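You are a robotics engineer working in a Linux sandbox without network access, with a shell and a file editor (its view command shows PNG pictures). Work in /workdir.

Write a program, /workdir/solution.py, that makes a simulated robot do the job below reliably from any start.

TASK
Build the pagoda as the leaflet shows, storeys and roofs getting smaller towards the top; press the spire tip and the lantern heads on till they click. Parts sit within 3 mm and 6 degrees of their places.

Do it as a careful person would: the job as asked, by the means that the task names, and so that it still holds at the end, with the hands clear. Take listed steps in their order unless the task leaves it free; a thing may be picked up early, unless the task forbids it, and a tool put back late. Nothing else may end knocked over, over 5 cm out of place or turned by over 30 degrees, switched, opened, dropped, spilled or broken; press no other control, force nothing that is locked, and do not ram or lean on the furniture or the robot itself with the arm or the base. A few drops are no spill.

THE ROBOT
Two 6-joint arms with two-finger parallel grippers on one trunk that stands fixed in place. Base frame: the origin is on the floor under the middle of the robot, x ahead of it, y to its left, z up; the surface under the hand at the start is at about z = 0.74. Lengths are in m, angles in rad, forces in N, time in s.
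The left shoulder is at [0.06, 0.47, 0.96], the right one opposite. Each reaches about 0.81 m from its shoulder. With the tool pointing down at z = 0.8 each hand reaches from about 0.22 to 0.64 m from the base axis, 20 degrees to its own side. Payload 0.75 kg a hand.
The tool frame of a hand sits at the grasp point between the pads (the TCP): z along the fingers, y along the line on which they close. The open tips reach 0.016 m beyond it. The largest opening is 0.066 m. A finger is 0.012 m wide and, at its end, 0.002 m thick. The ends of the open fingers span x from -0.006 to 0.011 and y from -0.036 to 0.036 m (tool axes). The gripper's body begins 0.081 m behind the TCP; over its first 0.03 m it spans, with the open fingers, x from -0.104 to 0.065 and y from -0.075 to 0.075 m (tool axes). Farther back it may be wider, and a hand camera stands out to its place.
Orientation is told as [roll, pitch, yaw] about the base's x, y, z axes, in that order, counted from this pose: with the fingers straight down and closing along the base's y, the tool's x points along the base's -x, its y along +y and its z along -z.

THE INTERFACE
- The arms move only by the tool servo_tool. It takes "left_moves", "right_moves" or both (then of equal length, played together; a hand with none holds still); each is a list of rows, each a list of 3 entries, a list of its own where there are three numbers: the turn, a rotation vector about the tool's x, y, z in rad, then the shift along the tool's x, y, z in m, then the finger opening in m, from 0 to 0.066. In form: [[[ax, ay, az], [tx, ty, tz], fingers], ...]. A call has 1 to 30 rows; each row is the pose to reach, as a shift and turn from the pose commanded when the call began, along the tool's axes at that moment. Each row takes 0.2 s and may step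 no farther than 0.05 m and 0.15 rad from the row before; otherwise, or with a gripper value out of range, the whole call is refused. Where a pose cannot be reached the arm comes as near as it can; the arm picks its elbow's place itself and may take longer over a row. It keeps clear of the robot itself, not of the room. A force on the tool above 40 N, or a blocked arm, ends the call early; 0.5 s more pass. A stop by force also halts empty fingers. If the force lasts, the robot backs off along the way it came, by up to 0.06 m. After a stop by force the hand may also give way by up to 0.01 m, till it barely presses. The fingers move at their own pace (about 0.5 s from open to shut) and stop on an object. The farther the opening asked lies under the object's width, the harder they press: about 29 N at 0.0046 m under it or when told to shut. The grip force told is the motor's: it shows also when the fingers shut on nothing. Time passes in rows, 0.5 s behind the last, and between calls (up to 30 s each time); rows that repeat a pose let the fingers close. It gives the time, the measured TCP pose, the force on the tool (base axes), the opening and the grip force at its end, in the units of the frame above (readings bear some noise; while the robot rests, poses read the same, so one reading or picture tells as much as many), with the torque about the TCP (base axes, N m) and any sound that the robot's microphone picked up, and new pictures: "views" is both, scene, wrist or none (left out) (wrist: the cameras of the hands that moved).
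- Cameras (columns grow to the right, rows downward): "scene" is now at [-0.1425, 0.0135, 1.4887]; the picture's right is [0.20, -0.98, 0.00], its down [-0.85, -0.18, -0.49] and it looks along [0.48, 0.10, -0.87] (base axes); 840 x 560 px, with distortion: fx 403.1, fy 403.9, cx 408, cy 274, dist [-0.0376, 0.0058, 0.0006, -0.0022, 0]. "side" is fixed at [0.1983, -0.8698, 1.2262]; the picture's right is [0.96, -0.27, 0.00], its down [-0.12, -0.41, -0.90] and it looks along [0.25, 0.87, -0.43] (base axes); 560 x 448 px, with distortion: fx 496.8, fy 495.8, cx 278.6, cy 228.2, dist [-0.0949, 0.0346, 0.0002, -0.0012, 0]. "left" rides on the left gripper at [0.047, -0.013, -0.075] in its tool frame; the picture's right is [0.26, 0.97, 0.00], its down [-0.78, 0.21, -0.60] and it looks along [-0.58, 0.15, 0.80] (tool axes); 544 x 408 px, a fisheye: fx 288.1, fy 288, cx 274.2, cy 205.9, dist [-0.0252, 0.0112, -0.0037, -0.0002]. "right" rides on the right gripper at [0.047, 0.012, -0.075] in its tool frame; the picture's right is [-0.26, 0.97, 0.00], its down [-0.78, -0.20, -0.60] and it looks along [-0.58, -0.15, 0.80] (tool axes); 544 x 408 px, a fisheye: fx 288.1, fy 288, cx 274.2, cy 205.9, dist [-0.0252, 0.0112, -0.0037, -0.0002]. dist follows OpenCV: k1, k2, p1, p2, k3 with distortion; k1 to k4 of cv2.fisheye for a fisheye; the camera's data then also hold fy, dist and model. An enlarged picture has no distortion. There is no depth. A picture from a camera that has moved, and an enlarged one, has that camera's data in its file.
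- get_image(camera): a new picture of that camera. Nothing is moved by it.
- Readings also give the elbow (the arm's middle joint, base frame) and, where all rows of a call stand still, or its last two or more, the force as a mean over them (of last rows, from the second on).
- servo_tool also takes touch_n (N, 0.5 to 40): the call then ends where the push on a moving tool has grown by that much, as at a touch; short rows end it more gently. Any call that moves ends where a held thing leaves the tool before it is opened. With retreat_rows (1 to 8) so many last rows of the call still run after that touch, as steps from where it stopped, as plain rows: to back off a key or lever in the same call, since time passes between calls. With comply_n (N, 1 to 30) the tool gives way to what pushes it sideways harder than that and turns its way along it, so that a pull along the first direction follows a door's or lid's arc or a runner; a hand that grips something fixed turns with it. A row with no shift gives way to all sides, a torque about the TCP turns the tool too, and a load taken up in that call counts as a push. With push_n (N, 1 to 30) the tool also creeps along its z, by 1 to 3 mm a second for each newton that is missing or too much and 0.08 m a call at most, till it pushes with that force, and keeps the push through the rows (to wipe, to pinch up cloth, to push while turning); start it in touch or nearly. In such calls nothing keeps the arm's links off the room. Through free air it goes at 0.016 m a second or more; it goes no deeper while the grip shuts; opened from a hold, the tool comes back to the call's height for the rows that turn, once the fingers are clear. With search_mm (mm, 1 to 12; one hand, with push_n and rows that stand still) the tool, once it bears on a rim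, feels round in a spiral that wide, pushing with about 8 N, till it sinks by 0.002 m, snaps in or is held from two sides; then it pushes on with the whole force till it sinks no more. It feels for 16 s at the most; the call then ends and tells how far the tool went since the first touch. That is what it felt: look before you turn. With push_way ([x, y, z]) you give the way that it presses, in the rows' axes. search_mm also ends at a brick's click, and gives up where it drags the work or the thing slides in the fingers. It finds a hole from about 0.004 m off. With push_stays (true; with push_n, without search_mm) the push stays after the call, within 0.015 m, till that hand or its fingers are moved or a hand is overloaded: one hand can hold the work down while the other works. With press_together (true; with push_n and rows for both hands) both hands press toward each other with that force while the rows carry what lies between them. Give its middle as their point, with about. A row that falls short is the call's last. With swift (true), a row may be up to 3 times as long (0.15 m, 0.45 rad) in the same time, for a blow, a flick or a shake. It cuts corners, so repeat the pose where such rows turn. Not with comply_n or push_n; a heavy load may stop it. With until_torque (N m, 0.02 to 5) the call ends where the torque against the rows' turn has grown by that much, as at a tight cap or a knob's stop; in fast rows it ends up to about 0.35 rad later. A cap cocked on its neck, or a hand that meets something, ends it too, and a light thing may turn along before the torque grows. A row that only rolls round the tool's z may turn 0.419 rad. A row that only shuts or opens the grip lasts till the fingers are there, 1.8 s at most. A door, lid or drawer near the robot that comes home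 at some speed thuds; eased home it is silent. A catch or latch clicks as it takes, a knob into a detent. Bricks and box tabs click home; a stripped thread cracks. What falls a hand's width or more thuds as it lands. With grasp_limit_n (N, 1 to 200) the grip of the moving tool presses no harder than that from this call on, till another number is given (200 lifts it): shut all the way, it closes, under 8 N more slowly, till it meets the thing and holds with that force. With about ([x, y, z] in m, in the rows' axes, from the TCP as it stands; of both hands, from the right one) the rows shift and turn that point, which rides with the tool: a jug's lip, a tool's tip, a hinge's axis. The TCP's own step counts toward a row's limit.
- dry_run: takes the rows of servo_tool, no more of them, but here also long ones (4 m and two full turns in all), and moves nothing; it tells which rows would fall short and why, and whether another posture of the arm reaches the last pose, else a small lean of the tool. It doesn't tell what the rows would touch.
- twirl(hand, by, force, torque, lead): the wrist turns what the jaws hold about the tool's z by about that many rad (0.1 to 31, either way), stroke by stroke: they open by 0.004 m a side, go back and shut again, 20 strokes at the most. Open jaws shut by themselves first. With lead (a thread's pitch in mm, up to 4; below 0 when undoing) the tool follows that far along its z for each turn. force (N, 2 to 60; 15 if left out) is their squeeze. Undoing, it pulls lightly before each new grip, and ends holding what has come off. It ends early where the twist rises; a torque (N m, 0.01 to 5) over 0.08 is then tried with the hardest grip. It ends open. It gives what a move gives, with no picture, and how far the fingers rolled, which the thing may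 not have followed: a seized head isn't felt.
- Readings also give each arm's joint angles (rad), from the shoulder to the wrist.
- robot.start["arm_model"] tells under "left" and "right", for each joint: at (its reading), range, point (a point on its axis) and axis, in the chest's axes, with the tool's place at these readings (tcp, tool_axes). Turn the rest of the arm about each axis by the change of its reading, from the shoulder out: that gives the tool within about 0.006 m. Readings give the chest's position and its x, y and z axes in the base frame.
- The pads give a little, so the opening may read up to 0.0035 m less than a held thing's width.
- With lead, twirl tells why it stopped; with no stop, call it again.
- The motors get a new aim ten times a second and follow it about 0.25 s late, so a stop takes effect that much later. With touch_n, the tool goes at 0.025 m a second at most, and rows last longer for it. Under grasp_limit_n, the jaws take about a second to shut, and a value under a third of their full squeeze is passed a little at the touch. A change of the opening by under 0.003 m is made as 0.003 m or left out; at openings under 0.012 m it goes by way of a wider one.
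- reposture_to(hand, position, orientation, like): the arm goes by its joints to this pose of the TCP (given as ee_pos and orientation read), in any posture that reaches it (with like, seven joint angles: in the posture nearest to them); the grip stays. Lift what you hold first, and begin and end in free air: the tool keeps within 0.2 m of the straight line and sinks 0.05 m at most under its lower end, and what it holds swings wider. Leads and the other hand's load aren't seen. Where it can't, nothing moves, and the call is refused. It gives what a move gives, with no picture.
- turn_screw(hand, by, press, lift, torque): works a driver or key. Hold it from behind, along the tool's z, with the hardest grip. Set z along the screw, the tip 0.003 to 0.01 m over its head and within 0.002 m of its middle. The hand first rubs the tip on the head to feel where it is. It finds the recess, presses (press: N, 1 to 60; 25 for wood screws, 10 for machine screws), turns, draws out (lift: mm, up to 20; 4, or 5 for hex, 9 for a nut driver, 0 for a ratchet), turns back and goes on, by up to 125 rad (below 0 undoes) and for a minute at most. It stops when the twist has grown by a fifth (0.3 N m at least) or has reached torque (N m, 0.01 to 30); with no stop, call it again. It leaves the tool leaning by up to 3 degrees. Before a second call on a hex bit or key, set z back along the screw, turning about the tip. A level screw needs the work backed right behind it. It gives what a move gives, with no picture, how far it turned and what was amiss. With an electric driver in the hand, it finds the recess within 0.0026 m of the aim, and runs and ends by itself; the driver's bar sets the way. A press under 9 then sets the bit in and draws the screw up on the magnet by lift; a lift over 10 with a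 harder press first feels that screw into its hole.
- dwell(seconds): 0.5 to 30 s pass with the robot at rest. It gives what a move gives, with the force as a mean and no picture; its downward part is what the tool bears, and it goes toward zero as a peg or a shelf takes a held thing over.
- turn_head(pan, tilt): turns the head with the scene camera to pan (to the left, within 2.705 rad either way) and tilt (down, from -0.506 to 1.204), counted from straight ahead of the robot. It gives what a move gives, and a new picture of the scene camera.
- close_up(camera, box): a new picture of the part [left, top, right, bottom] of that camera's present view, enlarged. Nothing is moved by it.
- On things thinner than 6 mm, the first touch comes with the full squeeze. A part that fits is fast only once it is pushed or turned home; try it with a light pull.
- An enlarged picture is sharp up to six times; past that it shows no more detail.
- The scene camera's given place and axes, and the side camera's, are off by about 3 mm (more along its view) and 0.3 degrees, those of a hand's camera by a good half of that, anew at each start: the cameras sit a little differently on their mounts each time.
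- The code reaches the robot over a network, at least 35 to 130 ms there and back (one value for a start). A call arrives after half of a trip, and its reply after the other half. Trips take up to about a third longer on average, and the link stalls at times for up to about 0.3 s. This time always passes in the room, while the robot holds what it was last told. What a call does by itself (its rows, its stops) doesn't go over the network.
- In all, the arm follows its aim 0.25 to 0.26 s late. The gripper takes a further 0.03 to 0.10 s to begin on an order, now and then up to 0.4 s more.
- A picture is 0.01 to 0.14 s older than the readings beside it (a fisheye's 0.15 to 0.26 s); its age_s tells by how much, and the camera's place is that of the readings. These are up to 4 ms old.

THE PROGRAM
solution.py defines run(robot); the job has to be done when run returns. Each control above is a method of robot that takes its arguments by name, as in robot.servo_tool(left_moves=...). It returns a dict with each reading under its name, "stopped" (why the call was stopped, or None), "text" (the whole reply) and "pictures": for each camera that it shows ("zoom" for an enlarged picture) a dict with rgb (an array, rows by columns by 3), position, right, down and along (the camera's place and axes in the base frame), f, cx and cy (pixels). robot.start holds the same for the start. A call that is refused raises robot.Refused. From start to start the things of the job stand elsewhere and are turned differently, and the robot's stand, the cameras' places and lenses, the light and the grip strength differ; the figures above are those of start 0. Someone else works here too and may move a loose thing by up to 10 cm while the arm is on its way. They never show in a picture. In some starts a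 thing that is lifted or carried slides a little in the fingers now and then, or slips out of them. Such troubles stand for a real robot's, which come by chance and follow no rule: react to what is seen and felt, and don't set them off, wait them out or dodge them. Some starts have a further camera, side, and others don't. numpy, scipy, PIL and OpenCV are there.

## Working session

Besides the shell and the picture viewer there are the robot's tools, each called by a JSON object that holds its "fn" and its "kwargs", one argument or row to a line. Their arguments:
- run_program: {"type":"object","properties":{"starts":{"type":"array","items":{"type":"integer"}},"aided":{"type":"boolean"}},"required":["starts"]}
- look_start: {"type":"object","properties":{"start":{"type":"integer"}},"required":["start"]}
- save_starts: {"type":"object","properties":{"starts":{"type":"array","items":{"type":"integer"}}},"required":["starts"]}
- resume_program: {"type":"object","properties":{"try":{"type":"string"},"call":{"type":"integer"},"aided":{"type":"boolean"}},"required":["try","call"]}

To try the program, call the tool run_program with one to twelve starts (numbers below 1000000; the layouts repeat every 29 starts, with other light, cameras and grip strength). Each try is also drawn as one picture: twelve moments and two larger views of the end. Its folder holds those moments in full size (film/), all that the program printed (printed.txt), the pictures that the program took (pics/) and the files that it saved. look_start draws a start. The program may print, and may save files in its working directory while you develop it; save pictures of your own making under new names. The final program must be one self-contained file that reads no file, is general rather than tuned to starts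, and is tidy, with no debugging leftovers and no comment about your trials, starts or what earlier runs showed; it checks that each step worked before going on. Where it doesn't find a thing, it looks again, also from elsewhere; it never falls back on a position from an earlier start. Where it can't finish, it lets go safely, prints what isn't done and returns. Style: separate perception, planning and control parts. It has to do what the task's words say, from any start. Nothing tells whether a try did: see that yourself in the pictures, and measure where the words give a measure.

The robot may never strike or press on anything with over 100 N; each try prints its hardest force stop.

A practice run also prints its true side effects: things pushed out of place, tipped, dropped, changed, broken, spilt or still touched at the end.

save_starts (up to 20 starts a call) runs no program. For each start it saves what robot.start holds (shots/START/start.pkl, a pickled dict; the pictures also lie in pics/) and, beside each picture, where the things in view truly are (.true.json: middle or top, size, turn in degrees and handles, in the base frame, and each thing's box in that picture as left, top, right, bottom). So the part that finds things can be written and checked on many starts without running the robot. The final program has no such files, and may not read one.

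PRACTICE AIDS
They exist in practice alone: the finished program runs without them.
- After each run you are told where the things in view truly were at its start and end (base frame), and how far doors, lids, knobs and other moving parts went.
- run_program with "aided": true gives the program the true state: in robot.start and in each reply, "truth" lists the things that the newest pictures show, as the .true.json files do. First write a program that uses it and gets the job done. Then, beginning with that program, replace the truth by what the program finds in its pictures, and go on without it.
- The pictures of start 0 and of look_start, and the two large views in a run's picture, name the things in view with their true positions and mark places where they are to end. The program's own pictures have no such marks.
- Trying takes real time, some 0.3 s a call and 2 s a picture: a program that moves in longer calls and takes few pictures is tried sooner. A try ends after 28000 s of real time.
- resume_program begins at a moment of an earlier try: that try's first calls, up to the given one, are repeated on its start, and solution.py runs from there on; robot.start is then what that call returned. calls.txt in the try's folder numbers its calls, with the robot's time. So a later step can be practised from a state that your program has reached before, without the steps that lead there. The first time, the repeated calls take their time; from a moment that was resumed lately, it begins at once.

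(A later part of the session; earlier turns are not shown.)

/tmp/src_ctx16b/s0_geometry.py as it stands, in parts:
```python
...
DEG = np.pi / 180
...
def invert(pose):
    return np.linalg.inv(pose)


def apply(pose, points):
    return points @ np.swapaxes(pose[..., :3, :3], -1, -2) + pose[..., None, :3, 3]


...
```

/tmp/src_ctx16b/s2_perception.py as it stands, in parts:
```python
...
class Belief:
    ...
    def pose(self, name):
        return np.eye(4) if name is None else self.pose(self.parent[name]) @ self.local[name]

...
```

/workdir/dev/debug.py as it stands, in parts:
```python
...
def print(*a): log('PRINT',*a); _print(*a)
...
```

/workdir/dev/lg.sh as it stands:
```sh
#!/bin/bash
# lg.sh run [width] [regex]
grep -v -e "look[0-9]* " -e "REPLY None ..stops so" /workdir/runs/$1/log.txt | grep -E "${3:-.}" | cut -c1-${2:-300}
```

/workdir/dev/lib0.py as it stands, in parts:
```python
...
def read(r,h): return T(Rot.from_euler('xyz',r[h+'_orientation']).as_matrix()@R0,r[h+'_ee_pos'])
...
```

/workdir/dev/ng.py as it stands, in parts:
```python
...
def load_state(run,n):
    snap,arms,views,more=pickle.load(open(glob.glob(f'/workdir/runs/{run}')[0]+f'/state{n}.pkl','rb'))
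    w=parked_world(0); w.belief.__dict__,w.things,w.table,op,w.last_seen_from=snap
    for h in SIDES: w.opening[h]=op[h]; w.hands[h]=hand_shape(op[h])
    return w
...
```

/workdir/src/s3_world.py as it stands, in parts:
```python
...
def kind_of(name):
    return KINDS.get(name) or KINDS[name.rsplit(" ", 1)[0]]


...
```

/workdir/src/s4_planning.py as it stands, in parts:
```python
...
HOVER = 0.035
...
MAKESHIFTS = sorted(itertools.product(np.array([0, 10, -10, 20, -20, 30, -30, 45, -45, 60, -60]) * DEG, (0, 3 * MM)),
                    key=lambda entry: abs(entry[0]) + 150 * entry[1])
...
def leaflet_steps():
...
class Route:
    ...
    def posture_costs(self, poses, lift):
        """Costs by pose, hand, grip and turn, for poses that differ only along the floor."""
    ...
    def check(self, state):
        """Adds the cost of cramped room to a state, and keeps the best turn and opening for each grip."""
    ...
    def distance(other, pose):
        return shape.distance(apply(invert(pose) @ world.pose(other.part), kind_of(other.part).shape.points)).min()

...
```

```bash
cd /workdir && cat src/s1_models.py
```

```text
# ======================================================================================================
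# Models of the kit and the robot (drawn in millimetres)
# ======================================================================================================

def rectangle(width, depth, z, y=0.0, x=0.0):
    return np.array([[x + a * width / 2, y + b * depth / 2, z] for a, b in ((-1, -1), (1, -1), (1, 1), (-1, 1))])


class Shape:
    """A rigid thing: samples of its edges, cones that give outlines, and convex solids that fill it.

    Its details are a shape of faint edges, which only an enlarged picture from near by shows.
    """

    def __init__(self, details=None):
        self.points, self.tangents, self.corners = np.zeros((3, 0, 3))
        self.cones, self.solids, self.pieces, self.details = [], [], [], details

    def _add(self, points, tangents):
        self.points = np.vstack([self.points, points * MM])
        self.tangents = np.vstack([self.tangents, np.broadcast_to(tangents, points.shape)])

    def line(self, a, b, count=None):
        a, b = np.array(a, float), np.array(b, float)
        count = count or int(np.clip(1.3 * np.sqrt(norm(b - a)), 2, 24))
        share = 0.05 + 0.9 * (np.arange(count)[:, None] + 0.5) / count
        self._add(a + share * (b - a), (b - a) / norm(b - a))

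    def loop(self, corners):
        for a, b in zip(corners, np.roll(corners, -1, 0)):
            self.line(a, b)

    def circle(self, radius, z, x=0.0, y=0.0):
        angle = np.linspace(0, 2 * np.pi, int(10 + 2 * radius), endpoint=False)
        cos, sin = np.cos(angle), np.sin(angle)
        self._add(np.c_[x + radius * cos, y + radius * sin, z + 0 * cos], np.c_[-sin, cos, 0 * cos])
        return self

    def solid(self, *corners):
        corners = np.vstack(corners) * MM
        self.solids.append(np.unique(ConvexHull(corners).equations.round(7), axis=0))
        self.pieces.append(corners)
        self.corners = np.vstack(self.pieces)
        return self

    def block(self, low, high):
        self.loop(low)
        self.loop(high)
        for a, b in zip(low, high):
            self.line(a, b)
        return self.solid(low, high)

    def lathe(self, *profile, rims=None, x=0.0, y=0.0):
        """A turned body from (radius, height) pairs; rims lists the pairs that are sharp edges."""
        angle = np.arange(16) * np.pi / 8
        for index, (radius, z) in enumerate(profile):
            if rims is None or index in rims:
                self.circle(radius, z, x, y)
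        for low, high in zip(profile, profile[1:]):
            self.cones.append(np.r_[low, high, x, y] * MM)
            self.solid(*[np.c_[x + 0.99 * r * np.cos(angle), y + 0.99 * r * np.sin(angle), z + 0 * angle]
                         for r, z in (low, high)])
        return self

    def peg(self, *heights, y=0.0):
        foot, neck, end = (rectangle(width, width, z, y) for width, z in zip((23.7, 23.7, 21.3), heights))
        self.block(foot, neck).loop(end)
        return self.solid(neck, end)

    @property
    def centre(self):
        return (self.corners.min(0) + self.corners.max(0)) / 2

    @property
    def radius(self):
        return norm(self.corners - self.centre, axis=1).max()

    def outline(self, eye, detailed=False):
        """Edge samples and their directions, with the outlines of round faces as seen from the eye."""
        edges = [self, self.details] if detailed and self.details else [self]
        points, tangents = [each.points for each in edges], [each.tangents for each in edges]
        for r0, z0, r1, z1, x, y in self.cones:
            cosine = (r0 + (r1 - r0) / (z1 - z0) * (eye[2] - z0)) / (norm(eye[:2] - [x, y]) + 1e-9)
            count = int(2 + (z1 - z0) / 0.0025)
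            share = (np.arange(count)[:, None] + 0.5) / count
            for sign in (-1, 1) if abs(cosine) < 1 else ():
                angle = np.arctan2(eye[1] - y, eye[0] - x) + sign * np.arccos(cosine)
                a, b = (np.array([x + r * np.cos(angle), y + r * np.sin(angle), z]) for r, z in ((r0, z0), (r1, z1)))
                points.append(a + share * (b - a))
                tangents.append(np.tile((b - a) / norm(b - a), (count, 1)))
        return np.vstack(points), np.vstack(tangents)

    def hides(self, eye, points, grow=-0.1 * MM):
        """Which points lie behind this shape, seen from the eye."""
        hidden = np.zeros(len(points), bool)
        for planes in self.solids:
            near = planes[:, :3] @ eye + planes[:, 3] - grow
            far = points @ planes[:, :3].T + planes[:, 3] - grow
            crossing = near / (near - far + 1e-12)
            enter = np.where(near > 0, np.where(far > 0, 2, crossing), 0).max(1)
            leave = np.where((near <= 0) & (far > 0), crossing, 1).min(1)
            hidden |= enter < leave
        return hidden

    def distance(self, points):
        """A lower bound on the distance of points from this shape; below zero inside it."""
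        return np.min([(points @ planes[:, :3].T + planes[:, 3]).max(-1) for planes in self.solids], 0)


def base_shape():
    shape = Shape().block(rectangle(166, 176, 4), rectangle(166, 176, 14))
    shape.solid(rectangle(170, 180, 0), rectangle(170, 180, 4)).loop(rectangle(170, 180, 4))
    shape.block(rectangle(84, 84, 14, 25), rectangle(84, 84, 30, 25)).peg(30, 37.5, 40, y=25)
    shape.loop(rectangle(32.8, 24.8, 14, -30.5))
    for x in (-62, 62):
        shape.circle(6.4, 14, x, -68)
    return shape


def stairs_shape():
    shape = Shape()
    shape.loop(rectangle(32, 24, 0))
    for sign in (-1, 1):
        top = np.array([[16, -12, 21], [16, 12, 31], [12, 12, 31], [12, -12, 21]]) * [sign, 1, 1]
        shape.solid(top, top * [1, 1, 0]).loop(top)
        for corner in top[:2]:
            shape.line(corner, corner * [1, 1, 0])
    for step in range(4):
        y, z = 6 * step - 12, 14 + 4 * step
        shape.line([-12, y, z], [12, y, z])
        shape.line([-12, y + 6, z], [12, y + 6, z])
        shape.solid(*[rectangle(24, 12 - y, height, (12 + y) / 2) for height in (0, z)])
    return shape


def storey_shape(width):
    shape = Shape().block(rectangle(width, width, 0), rectangle(width, width, 24))
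    for z in (0, 24):
        shape.loop(rectangle(24.7, 24.7, z))
    for quarter in spin(2, np.arange(4) * np.pi / 2):
        for a, b in ((0.19, 0.43), (-0.19, -0.43)):
            window = [[x * width, -width / 2, z] for x, z in ((a, 3.3), (b, 3.3), (b, 19.3), (a, 19.3))]
            for corner, following in zip(window, np.roll(window, -1, 0)):
                shape.line(spot(quarter, corner), spot(quarter, following), 3)
    return shape


def roof_shape(width, top):
    shape, along = Shape(), np.linspace(-1, 1, 11)
    eave = np.c_[along * width / 2, np.full(11, -width / 2), 12 + 4.2 * abs(along) ** 3]
    for edge in apply(spin(2, np.arange(4) * np.pi / 2), eave):
        for a, b in zip(edge, edge[1:]):
            shape.line(a, b, 2)
    shape.solid(*[rectangle(side, side, z) for side, z in ((width - 14, 8), (width - 1, 11.5), (23, 21.5))])
    shape.peg(8, 2, 0)
    return shape.lathe((12, 22), (12, 38)).circle(4.3, 38) if top else shape.peg(22, 29.5, 32)


def tray_shape(length, width, holders=()):
    shape = Shape().solid(rectangle(length, width, 0), rectangle(length, width, 6))
    for inset, z in ((0, 0), (0, 9.6), (7, 9.6), (7, 6)):
        shape.loop(rectangle(length - inset, width - inset, z))
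    for sign in (-1, 1):
        shape.solid(*[rectangle(length, 3.5, z, y=sign * (width - 3.5) / 2) for z in (6, 9.6)])
        shape.solid(*[rectangle(3.5, width, z, x=sign * (length - 3.5) / 2) for z in (6, 9.6)])
    for x, y, radius, bore, top in holders:
        shape.lathe((radius, 6), (radius, top), x=x, y=y).circle(bore, top, x, y)
    return shape


def leaflet_shape():
    shape = Shape()
    face = np.array([[x, y, z] for x, z, side in ((-74, 3, 1), (74, 260, -1)) for y in (-210 * side, 210 * side)])
    shape.loop(face)
    return shape.solid(face, face * [1, 1, 0])


def finger_point(sign, opening, x, z, outward=0.0):
    return [x, sign * (opening / MM / 2 - 0.16 + 0.096 * (16 - z) + outward), z]


def hand_shape(opening):
    """The gripper in the tool's axes. Only the fingers have edges: they calibrate the hand camera."""
    shape = Shape()
    for sign in (-1, 1):
        toe, heel, back, front, toe_out, heel_out, back_out, front_out, eye, eye_back, eye_front = (
            finger_point(sign, opening, *where) for where in (
                (9.1, 15.5), (-0.8, 15.5), (-24, -50), (20, -40), (9.1, 15.5, 1.6), (-0.8, 15.5, 1.6),
                (-24, -50, 22), (20, -40, 20.7), (2.55, -3.6), (-15.8, -55), (13.1, -42)))
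        for a, b in ((toe, heel), (heel, back), (toe, front), (toe_out, front_out), (eye, eye_back),
                     (eye, eye_front)):
            shape.line(a, b)
        shape.solid(toe, heel, back, front, toe_out, heel_out, back_out, front_out)
        shape.solid(*[finger_point(sign, opening, x, z, outward) for outward in (0, 22) for x, z in (
            (20, -41), (29, -50), (30, -58), (22, -82), (-18, -82), (-26, -55))])
    shape.solid(rectangle(60, 150, -82), rectangle(70, 150, -115))
    shape.solid(rectangle(50, 46, -83, x=-80), rectangle(90, 46, -150, x=-60))
    return shape.solid(rectangle(60, 50, -115), rectangle(60, 50, -220))


def hand_probes(opening):
    """Balls (x, y, z, radius) that cover the gripper, with a safety margin that grows away from the tips."""
    balls = []
    for sign, z in itertools.product((-1, 1), (15.5, 11, 6, 0, -8, -18, -30, -42, -55, -70)):
        rise = 15.5 - max(z, -50)
        for x in np.linspace(-0.8 - 0.355 * rise, 9.1 + 0.2 * rise + 7 * (z < -45), 3):
            balls += [finger_point(sign, opening, x, z, outward) + [0.05 * rise]
                      for outward in (0, min(1.6 + 0.35 * rise, 22))]
    balls += [[x, y, -98, 22] for x in (-17, 17) for y in (-60, -30, 0, 30, 60)]
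    balls += [[53, y, -83, 19] for y in (-10, 10)] + [[-80, 0, -108, 36], [-55, 0, -128, 32]]
    balls += [[0, 0, z, 42] for z in (-135, -170, -205)]
    return np.array(balls) * MM


def grips(heights, depth, quarter=0, leans=range(-165, 181, 15)):
    """Tool poses on a part: all leans about the closing line, camera to either side, at several heights."""
    return np.array([spin(2, quarter * np.pi / 2) @ shift(z=height * MM) @ spin(1, lean * DEG) @ TOOL_DOWN
                     @ shift(-3.6 * MM, 0, (depth - 15.5) * MM)
                     for height in heights for lean in leans])


def shallow_grips(heights, beyond):
    """Grips for a thin part that lies: at any slant, the fingertips' corners reach only so far beyond its axis."""
    return np.vstack([grips(heights, (beyond - 5 * abs(np.sin(slant * DEG))) / np.cos(slant * DEG),
                            leans=(slant - 90, slant + 90)) for slant in range(-60, 61, 15)])


def peg_grips(reach):
    """Grips for a short peg: at any lean, the fingertips' lower corners come down to the same height."""
    return np.vstack([grips((reach + 3.5 * np.cos(lean * DEG) + 5 * abs(np.sin(lean * DEG)),), 3.5, leans=(lean,))
                      for lean in range(-75, 76, 15)])


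def resting(shape, *attitudes):
    """Poses in which the shape lies on the plane z = 0, with its centre over the origin."""
    return [shift(*-spot(pose, shape.centre)[:2], -apply(pose, shape.corners)[:, 2].min()) @ pose
            for pose in attitudes]


@dataclass(eq=False)
class Kind:
    """A type of thing. Its first `usual` rests are those it is normally found in; it is pressed on at `knob`.

    It may be off level by about `wobble` degrees on the floor, and by `play` degrees in its seat.
    A `reversible` thing has the same shape at both ends; a `slender` one doesn't stand free.
    A fit with less support than `faintest` isn't believed. Some grips find it thinner, by `narrowing`.
    """
    shape: Shape
    colours: tuple
    folds: int = 1
    width: float = 0.0
    grips: np.ndarray = None
    attitudes: tuple = (np.eye(4),)
    usual: int = 1
    wobble: float = 0.2
    play: float = 0.4
    knob: float = 0.0
    reversible: bool = False
    slender: bool = False
    faintest: float = 0.4
    narrowing: float = 0.0
    rests: list = field(init=False)
    turns: np.ndarray = field(init=False)

    def __post_init__(self):
        self.rests = resting(self.shape, *self.attitudes)
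        self.turns = spin(2, np.arange(self.folds) * 2 * np.pi / self.folds)

    def headings(self, rest):
        """The turns about the upright, in even steps, that make a difference to a thing in this rest."""
        return spin(2, np.arange(ROUND // self.folds if abs(rest[2, 2]) > 0.99 else ROUND) * 2 * np.pi / ROUND)

    def tumbles(self, steepest):
        """Attitudes in even steps, up to a tilt, that make a difference to this thing."""
        return np.array([spin(2, way) @ spin(1, tilt) @ spin(2, turn - way)
                         for tilt in np.arange(0, min(steepest, 90 if self.reversible else 180) + 1, 18) * DEG
                         for way in np.linspace(0, 2 * np.pi, int(1.5 + 19 * np.sin(tilt)), endpoint=False)
                         for turn in np.arange(0, 359 / self.folds, 22.5) * DEG])

    def about_middle(self, slide, turn):
        """Covariance of a thing that may be shifted, and turned about its middle, in any direction."""
        carry = adjoint(shift(*self.shape.centre))
        return carry @ spread(slide, slide, slide, turn, turn, turn) @ carry.T

    def looseness(self, rest, slide):
        """Covariance of a thing at rest whose place along the floor is known to so many millimetres."""
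        carry = adjoint(invert(rest))
        return carry @ spread(slide, slide, 0.2 + 0.7 * self.wobble, self.wobble, self.wobble, 5) @ carry.T


ROUND = 24
HOLDERS = ((-115, -35, 12, 6.8, 15), (-115, 20, 12, 6.8, 15), (30, -90, 10, 4.9, 20))
UPRIGHT, ON_EDGE, LYING, UPSIDE_DOWN = spin(1, np.array([0, 75, 90, 180]) * DEG)
KINDS = {
    "base": Kind(base_shape(), ("grass", "stone"), wobble=0.05),
    "leaflet": Kind(leaflet_shape(), ("paper",)),
    "roof tray": Kind(tray_shape(340, 270), ("tray",), 2),
    "parts tray": Kind(tray_shape(320, 260, HOLDERS), ("tray",)),
    "stairs": Kind(stairs_shape(), ("stone",), 1, 0.032,
                   np.vstack([grips((19, 21), 3.5, quarter) for quarter in (1, 3)]
                             + [grips((11,), 0, quarter, (-90, -75, -60, -45, 45, 60, 75, 90)) for quarter in (0, 2)]),
                   (*spin(0, np.array([0, -90, 90, 157.4]) * DEG), LYING, invert(LYING)), narrowing=0.008),
    "post": Kind(Shape().lathe((6, 0), (6, 30)).lathe((3.5, 30), (3.5, 37.5), (2.5, 39), rims=(0, 2)),
                 ("stone",), ROUND, 0.012, np.vstack([grips((24,), 5), grips((23,), 2.5)]), (UPRIGHT, LYING),
                 play=2.2, faintest=0.28),
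    "head": Kind(Shape().lathe((10.5, 0), (10.5, 11.5), rims=(0,)).circle(10.6, 4.6).circle(10.6, 8.6)
                 .circle(3.5, 0).circle(3.6, 0).lathe((12.45, 11.45), (12.45, 13), (3, 19), (2, 23)), ("stone", "gold"),
                 ROUND, 0.025, grips((8, 10, 12), 5), (UPRIGHT, spin(1, 80 * DEG), spin(1, 136 * DEG)), knob=19),
    "spire": Kind(Shape().lathe((2.8, 0), (4, 2), (4, 60), (2.8, 62), rims=(0, 3)), ("gold",), ROUND,
                  0.008, np.vstack([grips((28, 50), 6), shallow_grips((14, 36, 50), 2.6)]), (UPRIGHT, LYING),
                  wobble=1.5, play=1.4, reversible=True, slender=True),
    "ring": Kind(Shape().lathe((11.5, 0), (11.5, 12)).circle(4.45, 0).circle(4.45, 12).circle(11.7, 4.5)
                 .circle(11.7, 7.5), ("gold",), ROUND, 0.023, grips((6.3, 8, 9.5), 3.5), (UPRIGHT, LYING),
                 play=1.0, reversible=True),
    "tip": Kind(Shape(Shape().circle(4, 19).circle(1, 24)).lathe((9, 0), (9, 13), (4, 19), (1, 24), rims=(0, 1))
                .circle(4, 0), ("gold",), ROUND, 0.018, grips((8, 10), 4), (LYING, UPRIGHT, spin(1, 126 * DEG)), 3,
                wobble=0.8, knob=19.5, faintest=0.36),
}
for level in range(5):
    KINDS[f"storey {level + 1}"] = Kind(storey_shape(56 - 5 * level), ("red",), 4, (56 - 5 * level) * MM,
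                                        grips((13,), 6), (UPRIGHT, LYING, UPSIDE_DOWN), reversible=True)
    KINDS[f"roof {level + 1}"] = Kind(roof_shape(112 - 10 * level, level == 4), ("slate",), 4, 0.0237,
                                      np.vstack([grips((31.5,), 6) if level == 4 else peg_grips(24),
                                                 UPSIDE_DOWN @ peg_grips(-6.3)]),
                                      (UPRIGHT, UPSIDE_DOWN, ON_EDGE), wobble=2.5)
```

```bash
cd /workdir && cat dev/ng.py && cat dev/ed.py && cat mk.sh && ls runs 2>/dev/null | tail -3; ls | head -30
```

```text
# ng.py run state part : why no grip
exec(open('/workdir/dev/common.py').read())
def load_state(run,n):
    snap,arms,views,more=pickle.load(open(glob.glob(f'/workdir/runs/{run}')[0]+f'/state{n}.pkl','rb'))
    w=parked_world(0); w.belief.__dict__,w.things,w.table,op,w.last_seen_from=snap
    for h in SIDES: w.opening[h]=op[h]; w.hands[h]=hand_shape(op[h])
    return w
if __name__=='__main__':
    w=load_state(sys.argv[1],sys.argv[2]); name=sys.argv[3].replace('_',' ')
    step=[s for s in leaflet_steps() if s.part==name][0]
    t=time.time(); r=Route(w,step); print('cost',r.cost,r.legs,time.time()-t)
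    P=w.pose(name); print(name,P[:3,3],np.degrees(np.arctan2(P[1,0],P[0,0])),'base',w.pose('base')[:3,3])
    for n in sorted(w.things):
        d=norm(w.pose(n)[:2,3]-P[:2,3])
        if d<.15: print('  near',n,d.round(3),w.pose(n)[:3,3],np.degrees(np.arctan2(w.pose(n)[1,0],w.pose(n)[0,0])).round())
    for st in (0,1):
        pose=r.poses[st]; lift=r.lifts.get(st,HOVER); pc=r.posture_costs(pose[None],lift)[0]
        print('state',st,'final',r.costs[st].min(1),'posture',pc.min((1,2)))
        names=['table']+[n for n in w.things if n!=name]+['self','body']
        for hand,side in enumerate(SIDES):
            idx=np.argsort(pc[hand].ravel())[:6]
            for i in idx:
                c=pc[hand].ravel()[i]
                if not np.isfinite(c): break
                T=pose@r.local.reshape(-1,4,4)[i]
                out=[]
                for o in (11,6):
                    g=gaps(w,side,inverse(side,T[None]),hand_probes(min(r.kind.width+o*MM,.066)),[name],[(r.kind.shape,pose)])[0]
                    out.append({n:round(x*1e3,1) for n,x in zip(names,g) if x<.004})
                print('   ',side,round(float(c),1),'lean',np.degrees(np.arccos(-T[2,2])).round(),inverse(side,T).round(2),out)
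def sub(f,a,b):
    f='/workdir/'+f; s=open(f).read(); assert s.count(a)==1,(f,a,s.count(a)); open(f,'w').write(s.replace(a,b))
def between(f,a,b,new):
    f='/workdir/'+f; s=open(f).read(); assert s.count(a)==1,(f,a,s.count(a)); i=s.index(a); j=s.index(b,i+1) if b else len(s); open(f,'w').write(s[:i]+new+s[j:])
S0,S1,S2,S3,S4,S5,S6='src/s0_geometry.py src/s1_models.py src/s2_perception.py src/s3_world.py src/s4_planning.py src/s5_control.py src/s6_job.py'.split(); DBG='dev/debug.py'
#!/bin/bash
# mk.sh final | mk.sh [settings]
cd /workdir; cat src/s[0-9]_*.py > solution.py
if [ "$1" != final ]; then cat dev/debug.py >> solution.py; echo "RESUME=None; SKIP=None; STOP_AT=None; MAX_RECOVER=25" >> solution.py; echo "$1" >> solution.py; fi
python -c "import ast;ast.parse(open('/workdir/solution.py').read())"
044_start248
044_start252
044_start259
dev
mk.sh
pics
runs
shots
solution.py
src
start0
```

```bash
cd /workdir && OMP_NUM_THREADS=1 python dev/ng.py 044_start252 459 storey_1; dev/lg.sh 044_start252 200 | tail -40
```

```text
cost inf [] 0.0023224353790283203
storey 1 [ 0.606 -0.014  0.74 ] 85.13478564616072 base [0.472 0.058 0.741]
  near storey 4 0.105 [ 0.549 -0.102  0.745] -0.0
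state 0 final [0.893 2.264] posture [0.893 2.264]
    left 0.9 lean 15.0 [-0.75  0.94  0.99 -0.2   1.03 -2.32] [{}, {'self': np.float64(2.9)}]
    left 0.9 lean 15.0 [-0.76  0.96  0.94 -0.2   1.05  0.8 ] [{}, {'self': np.float64(2.9)}]
    left 1.0 lean 15.0 [-0.89  0.98  0.9   0.24  1.13  2.07] [{}, {'self': np.float64(2.9)}]
    left 1.1 lean 30.0 [-0.68  0.84  1.26 -0.56  0.74 -1.98] [{}, {'self': np.float64(2.9)}]
    left 1.1 lean 30.0 [-0.97  0.91  1.12  0.58  0.92  1.77] [{}, {'self': np.float64(2.9)}]
    left 1.2 lean 15.0 [-0.88  1.    0.86  0.24  1.15 -1.06] [{}, {'self': np.float64(2.9)}]
    right 2.3 lean 30.0 [0.75 1.08 0.78 0.49 1.   2.02] [{}, {'self': np.float64(2.9)}]
    right 2.3 lean 30.0 [ 1.01  1.08  0.77 -0.49  1.01 -2.01] [{}, {'self': np.float64(2.9)}]
    right 2.5 lean 45.0 [0.69 1.02 1.02 0.91 0.83 1.62] [{'storey 2': np.float64(2.5)}, {'storey 2': np.float64(2.5), 'self': np.float64(2.9)}]
    right 2.5 lean 45.0 [ 1.07  1.03  1.01 -0.91  0.84 -1.62] [{}, {'self': np.float64(2.9)}]
    right 3.0 lean 30.0 [ 0.76  1.1   0.74  0.48  1.02 -1.1 ] [{}, {'self': np.float64(2.9)}]
    right 3.1 lean 30.0 [ 1.    1.1   0.73 -0.48  1.03  1.1 ] [{}, {'self': np.float64(2.9)}]
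state 1 final [inf inf] posture [inf inf]
[ 364  1550] MOUNT head 2 left [404. 116. 799.] lean0 o36 q[-0.8   0.69  1.42  0.    1.03  0.68] 
[ 376  1580]   approach up [-1.1 1.0 -4.3] [0.8 -0.4 0.1] [0.2 0.2 -0.1] n 6 tilt [0.1 -0.0 0.0]
[ 382  1589]   lower [0.0 0.4 -14.9]2 [0.1 0.3 -12.4]4 [-0.5 0.8 -11.6]5 [-1.2 1.5 -11.6]5 [-1.5 1.8 -11.2]7 [-1.1 1.2 -10.7]8 tilt [0.2 0.4 0.6]
[ 389  1601]   press y0 x-0 [-0.80 0.68 1.42 0.01 1.06 0.66] [0.5 -0.6 5.4]9 [0.4 -0.0 5.1]11 [-0.1 0.3 4.2]14 [-0.1 0.3 4.2]15 [-0.2 0.2 4.1]14 [-0.6 0.8 4.1]9 [-0.9 0.9 4.0]6
[ 390  1603]   push_on True pin in part [1.1 0.8 3.9] tilt 0
[ 395  1617]   seat head 2 [0.4 -0.2 5.8] tilt 0.9 truth err None
[ 395  1617] PRESS head 2
[ 404  1631]   approach up [0.1 -0.2 -3.2] [0.8 -0.6 1.7] [-0.2 0.6 -0.4] n 5 tilt [0.1 0.1 0.2]
[ 417  1648] REPLY None ['heard: snap']
[ 422  1656]   press y-0 x0 [-0.80 0.67 1.42 0.01 1.06 0.50] [-0.2 -1.1 8.6]-1w6 [0.2 -0.7 8.6]0w6 [-0.4 0.2 8.7]1w6 [0.1 -0.4 7.5]2w6 [-0.3 -0.1 7.1]6w6 [0.0 0.4 7.2]9w7 [-0.1 0.9 6.8]11w7 [-0.4 0.8 
[ 427  1665]   seat head 2 [0.2 -0.2 0.5] tilt 0.6 truth err None
[ 429  1673] PICK storey 1 right [ 713. -216.  762.] lean45 o66 q[ 0.29  1.14  0.88  0.65  0.47 -0.89] 
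[ 442  1689]   approach up [5.2 4.3 -0.5] [3.6 1.7 0.7] [1.1 3.3 -3.9] [0.1 -1.0 -0.8] [2.3 3.6 0.4] [1.3 0.3 0.8] [1.4 3.2 -1.8] [0.6 -0.4 0.1] n 8 tilt [-0.0 -0.2 -0.0]
[ 445  1693]   grasp w-1.2 [-0.2 1.5 0.9 -0.2 -0.2 0.4]
[ 447  1705] REPLY None ['heard: thud']
[ 447  1705] INJECT drop storey 1 [610 -25 1032]
[ 447  1705] PRINT Trouble: injected drop.
[ 447  1705] RECOVER
[ 459  1729]   ENTER storey 1 scene [606 -14 752] tilt 0 0.95
[ 459  1729] SURVEY missing [] 3s
[ 459  1738] SEARCH storey 1
[ 463  1788]   ENTER storey 1 left [607 -13 752] tilt 0 0.90
[ 463  1795] SEARCH storey 1
[ 465  1840]   ENTER storey 1 left [607 -13 752] tilt 0 0.90
[ 465  1851] SEARCH storey 1
[ 467  1927]   ENTER storey 1 left [607 -13 752] tilt 0 0.90
[ 467  1947] SEARCH storey 1
[ 469  2002]   ENTER storey 1 left [607 -13 752] tilt 0 0.90
[ 469  2020] SEARCH storey 1
[ 473  2133]   ENTER storey 1 left [606 -13 752] tilt 180 0.82
[ 473  2155] SEARCH storey 1
[ 477  2258]   ENTER storey 1 left [606 -13 752] tilt 180 0.81
[ 477  2311] SEARCH storey 1
[ 481  2447]   ENTER storey 1 left [606 -13 752] tilt 180 0.83
[ 481  2481] SEARCH storey 1
[ 485  2616]   ENTER storey 1 left [606 -13 752] tilt 180 0.81
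[ 485  2618] RECOVER
[ 496  2650] SURVEY missing [] 2s
[ 496  2650] PRINT Not done: storey 1, roof 1, storey 2, roof 2, storey 3, roof 3, storey 4, roof 4, storey 5, roof 5.
[ 496  2650] PRINT calls 496 looks 91 real 2650s cpu 647s
```

```bash
cd /workdir && dev/lg.sh 044_start233 160 | head -20; dev/lg.sh 044_start243 160 | head -20; ls runs/044_start233/state* runs/044_start243/state* | head -20; cat src/s0_geometry.py | sed -n 60,119p
```

```text
[  12   136] SURVEY missing [] 33s
[  12   138] PICK stairs left [ 289. -104.  776.] lean30 o43 q[-1.04  1.06  0.87 -0.55  1.06 -1.74] 
[  22   175]   approach up [-1.7 -3.3 0.1] [0.6 -3.7 -3.2] [-0.0 0.6 -0.6] n 4 tilt [0.4 0.2 0.2]
[  26   178]   grasp w-1.1 [-0.3 0.9 0.5 0.1 -0.0 -0.2]
[  29   192] INJECT drop stairs [408 17 854]
[  29   192] PRINT Trouble: injected drop.
[  29   192] RECOVER
[  40   506]   ENTER stairs scene [363 -25 756] tilt 142 0.87
[  40   506] SURVEY missing [] 100s
[  40   852] SEARCH stairs
[  43  1101]   ENTER stairs right [351 79 791] tilt 108 0.73
[  43  1114] SEARCH stairs
[  45  1164]   ENTER stairs right [522 -73 761] tilt 0 0.62
[  45  1181] PICK stairs right [516. -72. 778.] lean15 o56 q[ 0.78  1.    0.91 -0.22  1.06 -2.25] 
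[  48  1214]   ENTER stairs right [533 -76 764] tilt 97 0.67
[  48  1214]   RECONSIDERED stairs right [533 -76 764] tilt 0 -> 97 0.67
[  48  1214] PRINT Trouble: the stairs isn't as it was.
[  48  1214] RECOVER
[  59  1405]   ENTER stairs scene [364 -23 756] tilt 142 0.90
[  59  1411] SURVEY missing [] 90s
[  12   149] SURVEY missing [] 34s
[  12   155] PICK stairs left [ 354. -106.  776.] lean30 o43 q[-1.    1.04  0.91 -0.46  0.83 -2.19] 
[  22   189]   approach up [2.4 -6.4 -2.7] [-0.8 -3.3 -0.3] [1.0 -3.8 0.3] [0.4 -0.2 0.1] n 4 tilt [-0.0 0.1 -0.2]
[  27   195]   grasp w-1.2 [-1.6 0.8 -0.9 0.2 -0.1 -0.0]
[  30   208] REPLY None ['heard: thud']
[  30   208] INJECT drop stairs [421 -31 832]
[  30   208] PRINT Trouble: injected drop.
[  30   208] RECOVER
[  42   377]   ENTER ring 3 scene [545 272 787] tilt 49 0.67
[  42   661]   ENTER stairs scene [376 -99 765] tilt 90 0.86
[  42   661] SURVEY missing [] 132s
[  42   663] SEARCH stairs
[  45  1005]   ENTER stairs right [397 36 792] tilt 79 0.70
[  45  1021] SEARCH stairs
[  50  1218]   ENTER stairs left [299 -67 756] tilt 157 0.66
[  52  1284] PICK stairs right [299. -69. 765.] lean22 o56 q[ 0.94  0.57  1.88  0.57  0.43 -1.12] 
[  55  1314]   ENTER stairs right [300 -88 767] tilt 25 0.64
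[  55  1314]   RECONSIDERED stairs right [300 -88 767] tilt 157 -> 25 0.64
[  55  1314] PRINT Trouble: the stairs isn't as it was.
[  55  1314] RECOVER
runs/044_start233/state100.pkl
runs/044_start233/state111.pkl
runs/044_start233/state118.pkl
runs/044_start233/state12.pkl
runs/044_start233/state121.pkl
runs/044_start233/state131.pkl
runs/044_start233/state144.pkl
runs/044_start233/state166.pkl
runs/044_start233/state179.pkl
runs/044_start233/state191.pkl
runs/044_start233/state204.pkl
runs/044_start233/state223.pkl
runs/044_start233/state235.pkl
runs/044_start233/state276.pkl
runs/044_start233/state288.pkl
runs/044_start233/state29.pkl
runs/044_start233/state301.pkl
runs/044_start233/state316.pkl
runs/044_start233/state344.pkl
runs/044_start233/state375.pkl
    """The pose for a shift and a rotation vector."""
    pose = shift(*step[:3])
    pose[:3, :3] = cv2.Rodrigues(np.array(step[3:], float))[0]
    return pose


def untwist(pose):
    return np.r_[pose[:3, 3], Rotation.from_matrix(pose[:3, :3]).as_rotvec()]


def adjoint(pose):
    """Carries small steps from the axes of a pose to the axes it is given in."""
    carry = np.zeros((6, 6))
    carry[:3, :3] = carry[3:, 3:] = pose[:3, :3]
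    carry[:3, 3:] = np.cross(pose[:3, 3], pose[:3, :3], axisb=0, axisc=0)
    return carry


def spread(x, y, z, roll, pitch, yaw):
    """Covariance of a pose from standard deviations in millimetres and degrees."""
    return np.diag(np.r_[np.array([x, y, z]) * MM, np.array([roll, pitch, yaw]) * DEG] ** 2)


def links(side, q):
    """The frames behind the six joints, and the tool's."""
    waist = shift(*SHOULDER[side]) @ spin(2, q[..., 0])
    upper = waist @ spin(1, q[..., 1] + CRANK)
    elbow = upper @ shift(z=UPPER_ARM) @ spin(1, q[..., 2] - CRANK)
    roll = elbow @ spin(2, q[..., 3])
    pitch = roll @ shift(z=FOREARM) @ spin(1, q[..., 4])
    wrist = pitch @ spin(2, q[..., 5])
    return waist, upper, elbow, roll, pitch, wrist, wrist @ shift(z=HAND)


def forward(side, q):
    return links(side, q)[-1]


def inverse(side, tool):
    """Joint angles for tool poses, with elbow up and wrist bent forwards; the arm stretches if it must."""
    wrist = tool[..., :3, 3] - HAND * tool[..., :3, 2] - SHOULDER[side]
    cosine = ((wrist ** 2).sum(-1) - UPPER_ARM ** 2 - FOREARM ** 2) / (2 * UPPER_ARM * FOREARM)
    bend = np.arccos(np.clip(cosine, -1, 1))
    waist = np.arctan2(wrist[..., 1], wrist[..., 0])
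    lean = (np.arctan2(norm(wrist[..., :2], axis=-1), wrist[..., 2])
            - np.arctan2(FOREARM * np.sin(bend), UPPER_ARM + FOREARM * np.cos(bend)))
    rest = spin(1, -lean - bend) @ spin(2, -waist) @ tool
    return np.stack([waist, lean - CRANK, bend + CRANK, np.arctan2(rest[..., 1, 2], rest[..., 0, 2]),
                     np.arccos(np.clip(rest[..., 2, 2], -1, 1)),
                     np.arctan2(rest[..., 2, 1], -rest[..., 2, 0])], -1)


def arm_jacobian(side, q, point=None):
    """Motion of a point on the tool (the TCP if none is given) per joint, in the base's axes."""
    *frames, tool = links(side, q)
    axes = np.array([frame[:3, k] for frame, k in zip(frames, (2, 1, 1, 2, 1, 2))])
    levers = (tool[:3, 3] if point is None else point) - np.array([frame[:3, 3] for frame in frames])
    return np.hstack([np.cross(axes, levers), axes]).T
```

```bash
cd /workdir && cat > /tmp/w1.py <<'EOF'
__name__='x'
exec(open('/workdir/dev/ng.py').read())
for run,n,name in (('044_start252',459,'storey 1'),('044_start243',42,'stairs'),('044_start233',40,'stairs')):
    w=load_state(run,n); steps=leaflet_steps(); step=[s for s in steps if s.part==name][0]
    print(run,w.pose(name).round(3))
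    for o in sorted(w.things):
        d=kind_of(o).shape.distance(apply(invert(w.pose(o))@w.pose(name),kind_of(name).shape.points)).min()
        if d<.04 and o!=name: print('  near',o,round(d*1e3,1))
    class R(Route):
        def add_stations(self,rest): pass
    for skew,rise in MAKESHIFTS:
        r=R(w,step,skew=skew,rise=rise,wary=True)
        p=r.costs[1].min(1)
        if 1 not in r.holds: r.check(1)
        print('  ',round(skew/DEG),rise,'posture',r.posture_costs(r.poses[1][None],HOVER)[0].min((1,2)),'room',r.costs[1].min(1),np.isfinite(r.costs[1]).sum())
EOF
OMP_NUM_THREADS=1 python /tmp/w1.py
```

```text
044_start252 [[ 0.085 -0.996  0.001  0.606]
 [ 0.996  0.085  0.    -0.014]
 [-0.     0.001  1.     0.74 ]
 [ 0.     0.     0.     1.   ]]
  near base 10.5
  near head 1 34.1
  near leaflet 31.6
  near parts tray 14.2
  near storey 4 39.5
   0 0 posture [inf inf] room [inf inf] 0
   10 0 posture [inf inf] room [inf inf] 0
   -10 0 posture [inf inf] room [inf inf] 0
   20 0 posture [inf inf] room [inf inf] 0
   -20 0 posture [inf inf] room [inf inf] 0
   0 0.003 posture [inf inf] room [inf inf] 0
   30 0 posture [  inf 4.328] room [inf inf] 0
   -30 0 posture [  inf 4.334] room [inf inf] 0
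   10 0.003 posture [inf inf] room [inf inf] 0
   -10 0.003 posture [inf inf] room [inf inf] 0
   45 0 posture [inf inf] room [inf inf] 0
   -45 0 posture [inf inf] room [inf inf] 0
   20 0.003 posture [  inf 6.196] room [inf inf] 0
   -20 0.003 posture [  inf 8.803] room [inf inf] 0
   30 0.003 posture [  inf 4.208] room [inf inf] 0
   -30 0.003 posture [  inf 4.211] room [inf inf] 0
   60 0 posture [  inf 4.331] room [inf inf] 0
   -60 0 posture [  inf 4.326] room [inf inf] 0
   45 0.003 posture [inf inf] room [inf inf] 0
   -45 0.003 posture [inf inf] room [inf inf] 0
   60 0.003 posture [  inf 4.209] room [inf inf] 0
   -60 0.003 posture [  inf 4.206] room [inf inf] 0
044_start243 [[-0.791  0.513 -0.334  0.381]
 [ 0.281 -0.182 -0.942 -0.084]
 [-0.544 -0.839  0.     0.765]
 [ 0.     0.     0.     1.   ]]
  near parts tray 0.6
  near ring 1 33.9
   0 0 posture [inf inf] room [inf inf] 0
   10 0 posture [inf inf] room [inf inf] 0
   -10 0 posture [inf inf] room [inf inf] 0
   20 0 posture [inf inf] room [inf inf] 0
   -20 0 posture [inf inf] room [inf inf] 0
   0 0.003 posture [inf inf] room [inf inf] 0
   30 0 posture [inf inf] room [inf inf] 0
   -30 0 posture [inf inf] room [inf inf] 0
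   10 0.003 posture [inf inf] room [inf inf] 0
   -10 0.003 posture [inf inf] room [inf inf] 0
   45 0 posture [inf inf] room [inf inf] 0
   -45 0 posture [inf inf] room [inf inf] 0
   20 0.003 posture [inf inf] room [inf inf] 0
   -20 0.003 posture [inf inf] room [inf inf] 0
   30 0.003 posture [inf inf] room [inf inf] 0
   -30 0.003 posture [inf inf] room [inf inf] 0
   60 0 posture [inf inf] room [inf inf] 0
   -60 0 posture [inf inf] room [inf inf] 0
   45 0.003 posture [inf inf] room [inf inf] 0
   -45 0.003 posture [inf inf] room [inf inf] 0
   60 0.003 posture [inf inf] room [inf inf] 0
   -60 0.003 posture [inf inf] room [inf inf] 0
044_start233 [[ 0.312 -0.802 -0.509  0.371]
 [-0.784 -0.52   0.339 -0.03 ]
 [-0.537  0.293 -0.791  0.768]
 [ 0.     0.     0.     1.   ]]
  near base -0.2
  near parts tray 11.7
  near storey 2 31.0
   0 0 posture [9.696   inf] room [inf inf] 0
   10 0 posture [13.212    inf] room [inf inf] 0
   -10 0 posture [8.7 inf] room [inf inf] 0
   20 0 posture [9.65  inf] room [inf inf] 0
   -20 0 posture [7.951   inf] room [inf inf] 0
   0 0.003 posture [9.694   inf] room [inf inf] 0
   30 0 posture [8.664   inf] room [inf inf] 0
   -30 0 posture [7.448   inf] room [inf inf] 0
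   10 0.003 posture [13.157    inf] room [inf inf] 0
   -10 0.003 posture [8.689   inf] room [inf inf] 0
   45 0 posture [7.649 7.405] room [inf inf] 0
   -45 0 posture [7.134   inf] room [inf inf] 0
   20 0.003 posture [9.647   inf] room [inf inf] 0
   -20 0.003 posture [7.938   inf] room [inf inf] 0
   30 0.003 posture [8.653   inf] room [inf inf] 0
   -30 0.003 posture [7.434   inf] room [inf inf] 0
   60 0 posture [7.166 6.922] room [inf inf] 0
   -60 0 posture [7.882   inf] room [inf inf] 0
   45 0.003 posture [7.636 7.342] room [inf inf] 0
   -45 0.003 posture [7.111   inf] room [inf inf] 0
   60 0.003 posture [7.147 6.905] room [inf inf] 0
   -60 0.003 posture [7.793   inf] room [inf inf] 0
```

```bash
cd /workdir && ./mk.sh "" && tail -3 solution.py && grep -c INJECT solution.py; ls runs | awk -F'_start' '{printf "%s:%s(%d) ", $1,$2,$2%29}' | fold -w 200; df -h /workdir | tail -1; cp -r src /tmp/src_ctx17a
```

```text
    pickle.dump(CALLS,open('calls.pkl','wb')); print(f'calls {N[0]} looks {LOOK[0]} real {time.time()-T0:.0f}s cpu {time.process_time():.0f}s')
RESUME=None; SKIP=None; STOP_AT=None; MAX_RECOVER=25

0
004:0(0) 005:15(15) 006:10(10) 006:2(2) 007:15(15) 008:17(17) 008:2(2) 009:2(2) 010:1(1) 010:12(12) 010:14(14) 010:24(24) 010:26(26) 010:28(28) 010:3(3) 010:5(5) 010:8(8) 010:9(9) 011:24(24) 012:24(24
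) 013:24(24) 014:24(24) 015:24(24) 016:24(24) 017:24(24) 018:24(24) 019:24(24) 020:1(1) 020:24(24) 020:3(3) 021:24(24) 022:24(24) 023:1(1) 023:12(12) 023:24(24) 023:3(3) 023:5(5) 023:8(8) 024:24(24) 0
25:24(24) 026:24(24) 027:24(24) 028:24(24) 029:14(14) 029:17(17) 029:18(18) 029:2(2) 029:22(22) 029:25(25) 029:27(27) 029:5(5) 030:0(0) 030:10(10) 030:11(11) 030:13(13) 030:4(4) 030:6(6) 030:7(7) 030:
9(9) 031:0(0) 031:1(1) 031:12(12) 031:13(13) 031:15(15) 031:3(3) 031:4(4) 031:8(8) 032:4(4) 033:4(4) 034:29(0) 034:31(2) 034:32(3) 034:34(5) 034:42(13) 034:43(14) 034:45(16) 034:46(17) 034:47(18) 034:
48(19) 034:49(20) 034:57(28) 035:60(2) 035:63(5) 035:72(14) 035:74(16) 035:78(20) 035:80(22) 035:86(28) 036:100(13) 036:101(14) 036:106(19) 036:108(21) 036:110(23) 036:111(24) 036:113(26) 037:102(15) 
037:105(18) 037:130(14) 037:87(0) 037:90(3) 037:97(10) 037:99(12) 038:145(0) 038:150(5) 038:155(10) 038:160(15) 038:164(19) 038:168(23) 038:172(27) 039:0(0) 040:175(1) 040:178(4) 040:180(6) 040:181(7)
 040:182(8) 040:183(9) 040:199(25) 041:176(2) 041:177(3) 041:184(10) 041:185(11) 041:191(17) 041:201(27) 041:207(4) 042:203(0) 042:211(8) 042:215(12) 042:216(13) 042:220(17) 042:226(23) 043:232(0) 043
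:236(4) 043:241(9) 043:245(13) 043:249(17) 043:255(23) 044:233(1) 044:237(5) 044:240(8) 044:243(11) 044:248(16) 044:252(20) 044:259(27) /dev/vda        252G   25G   57G  31% /
```

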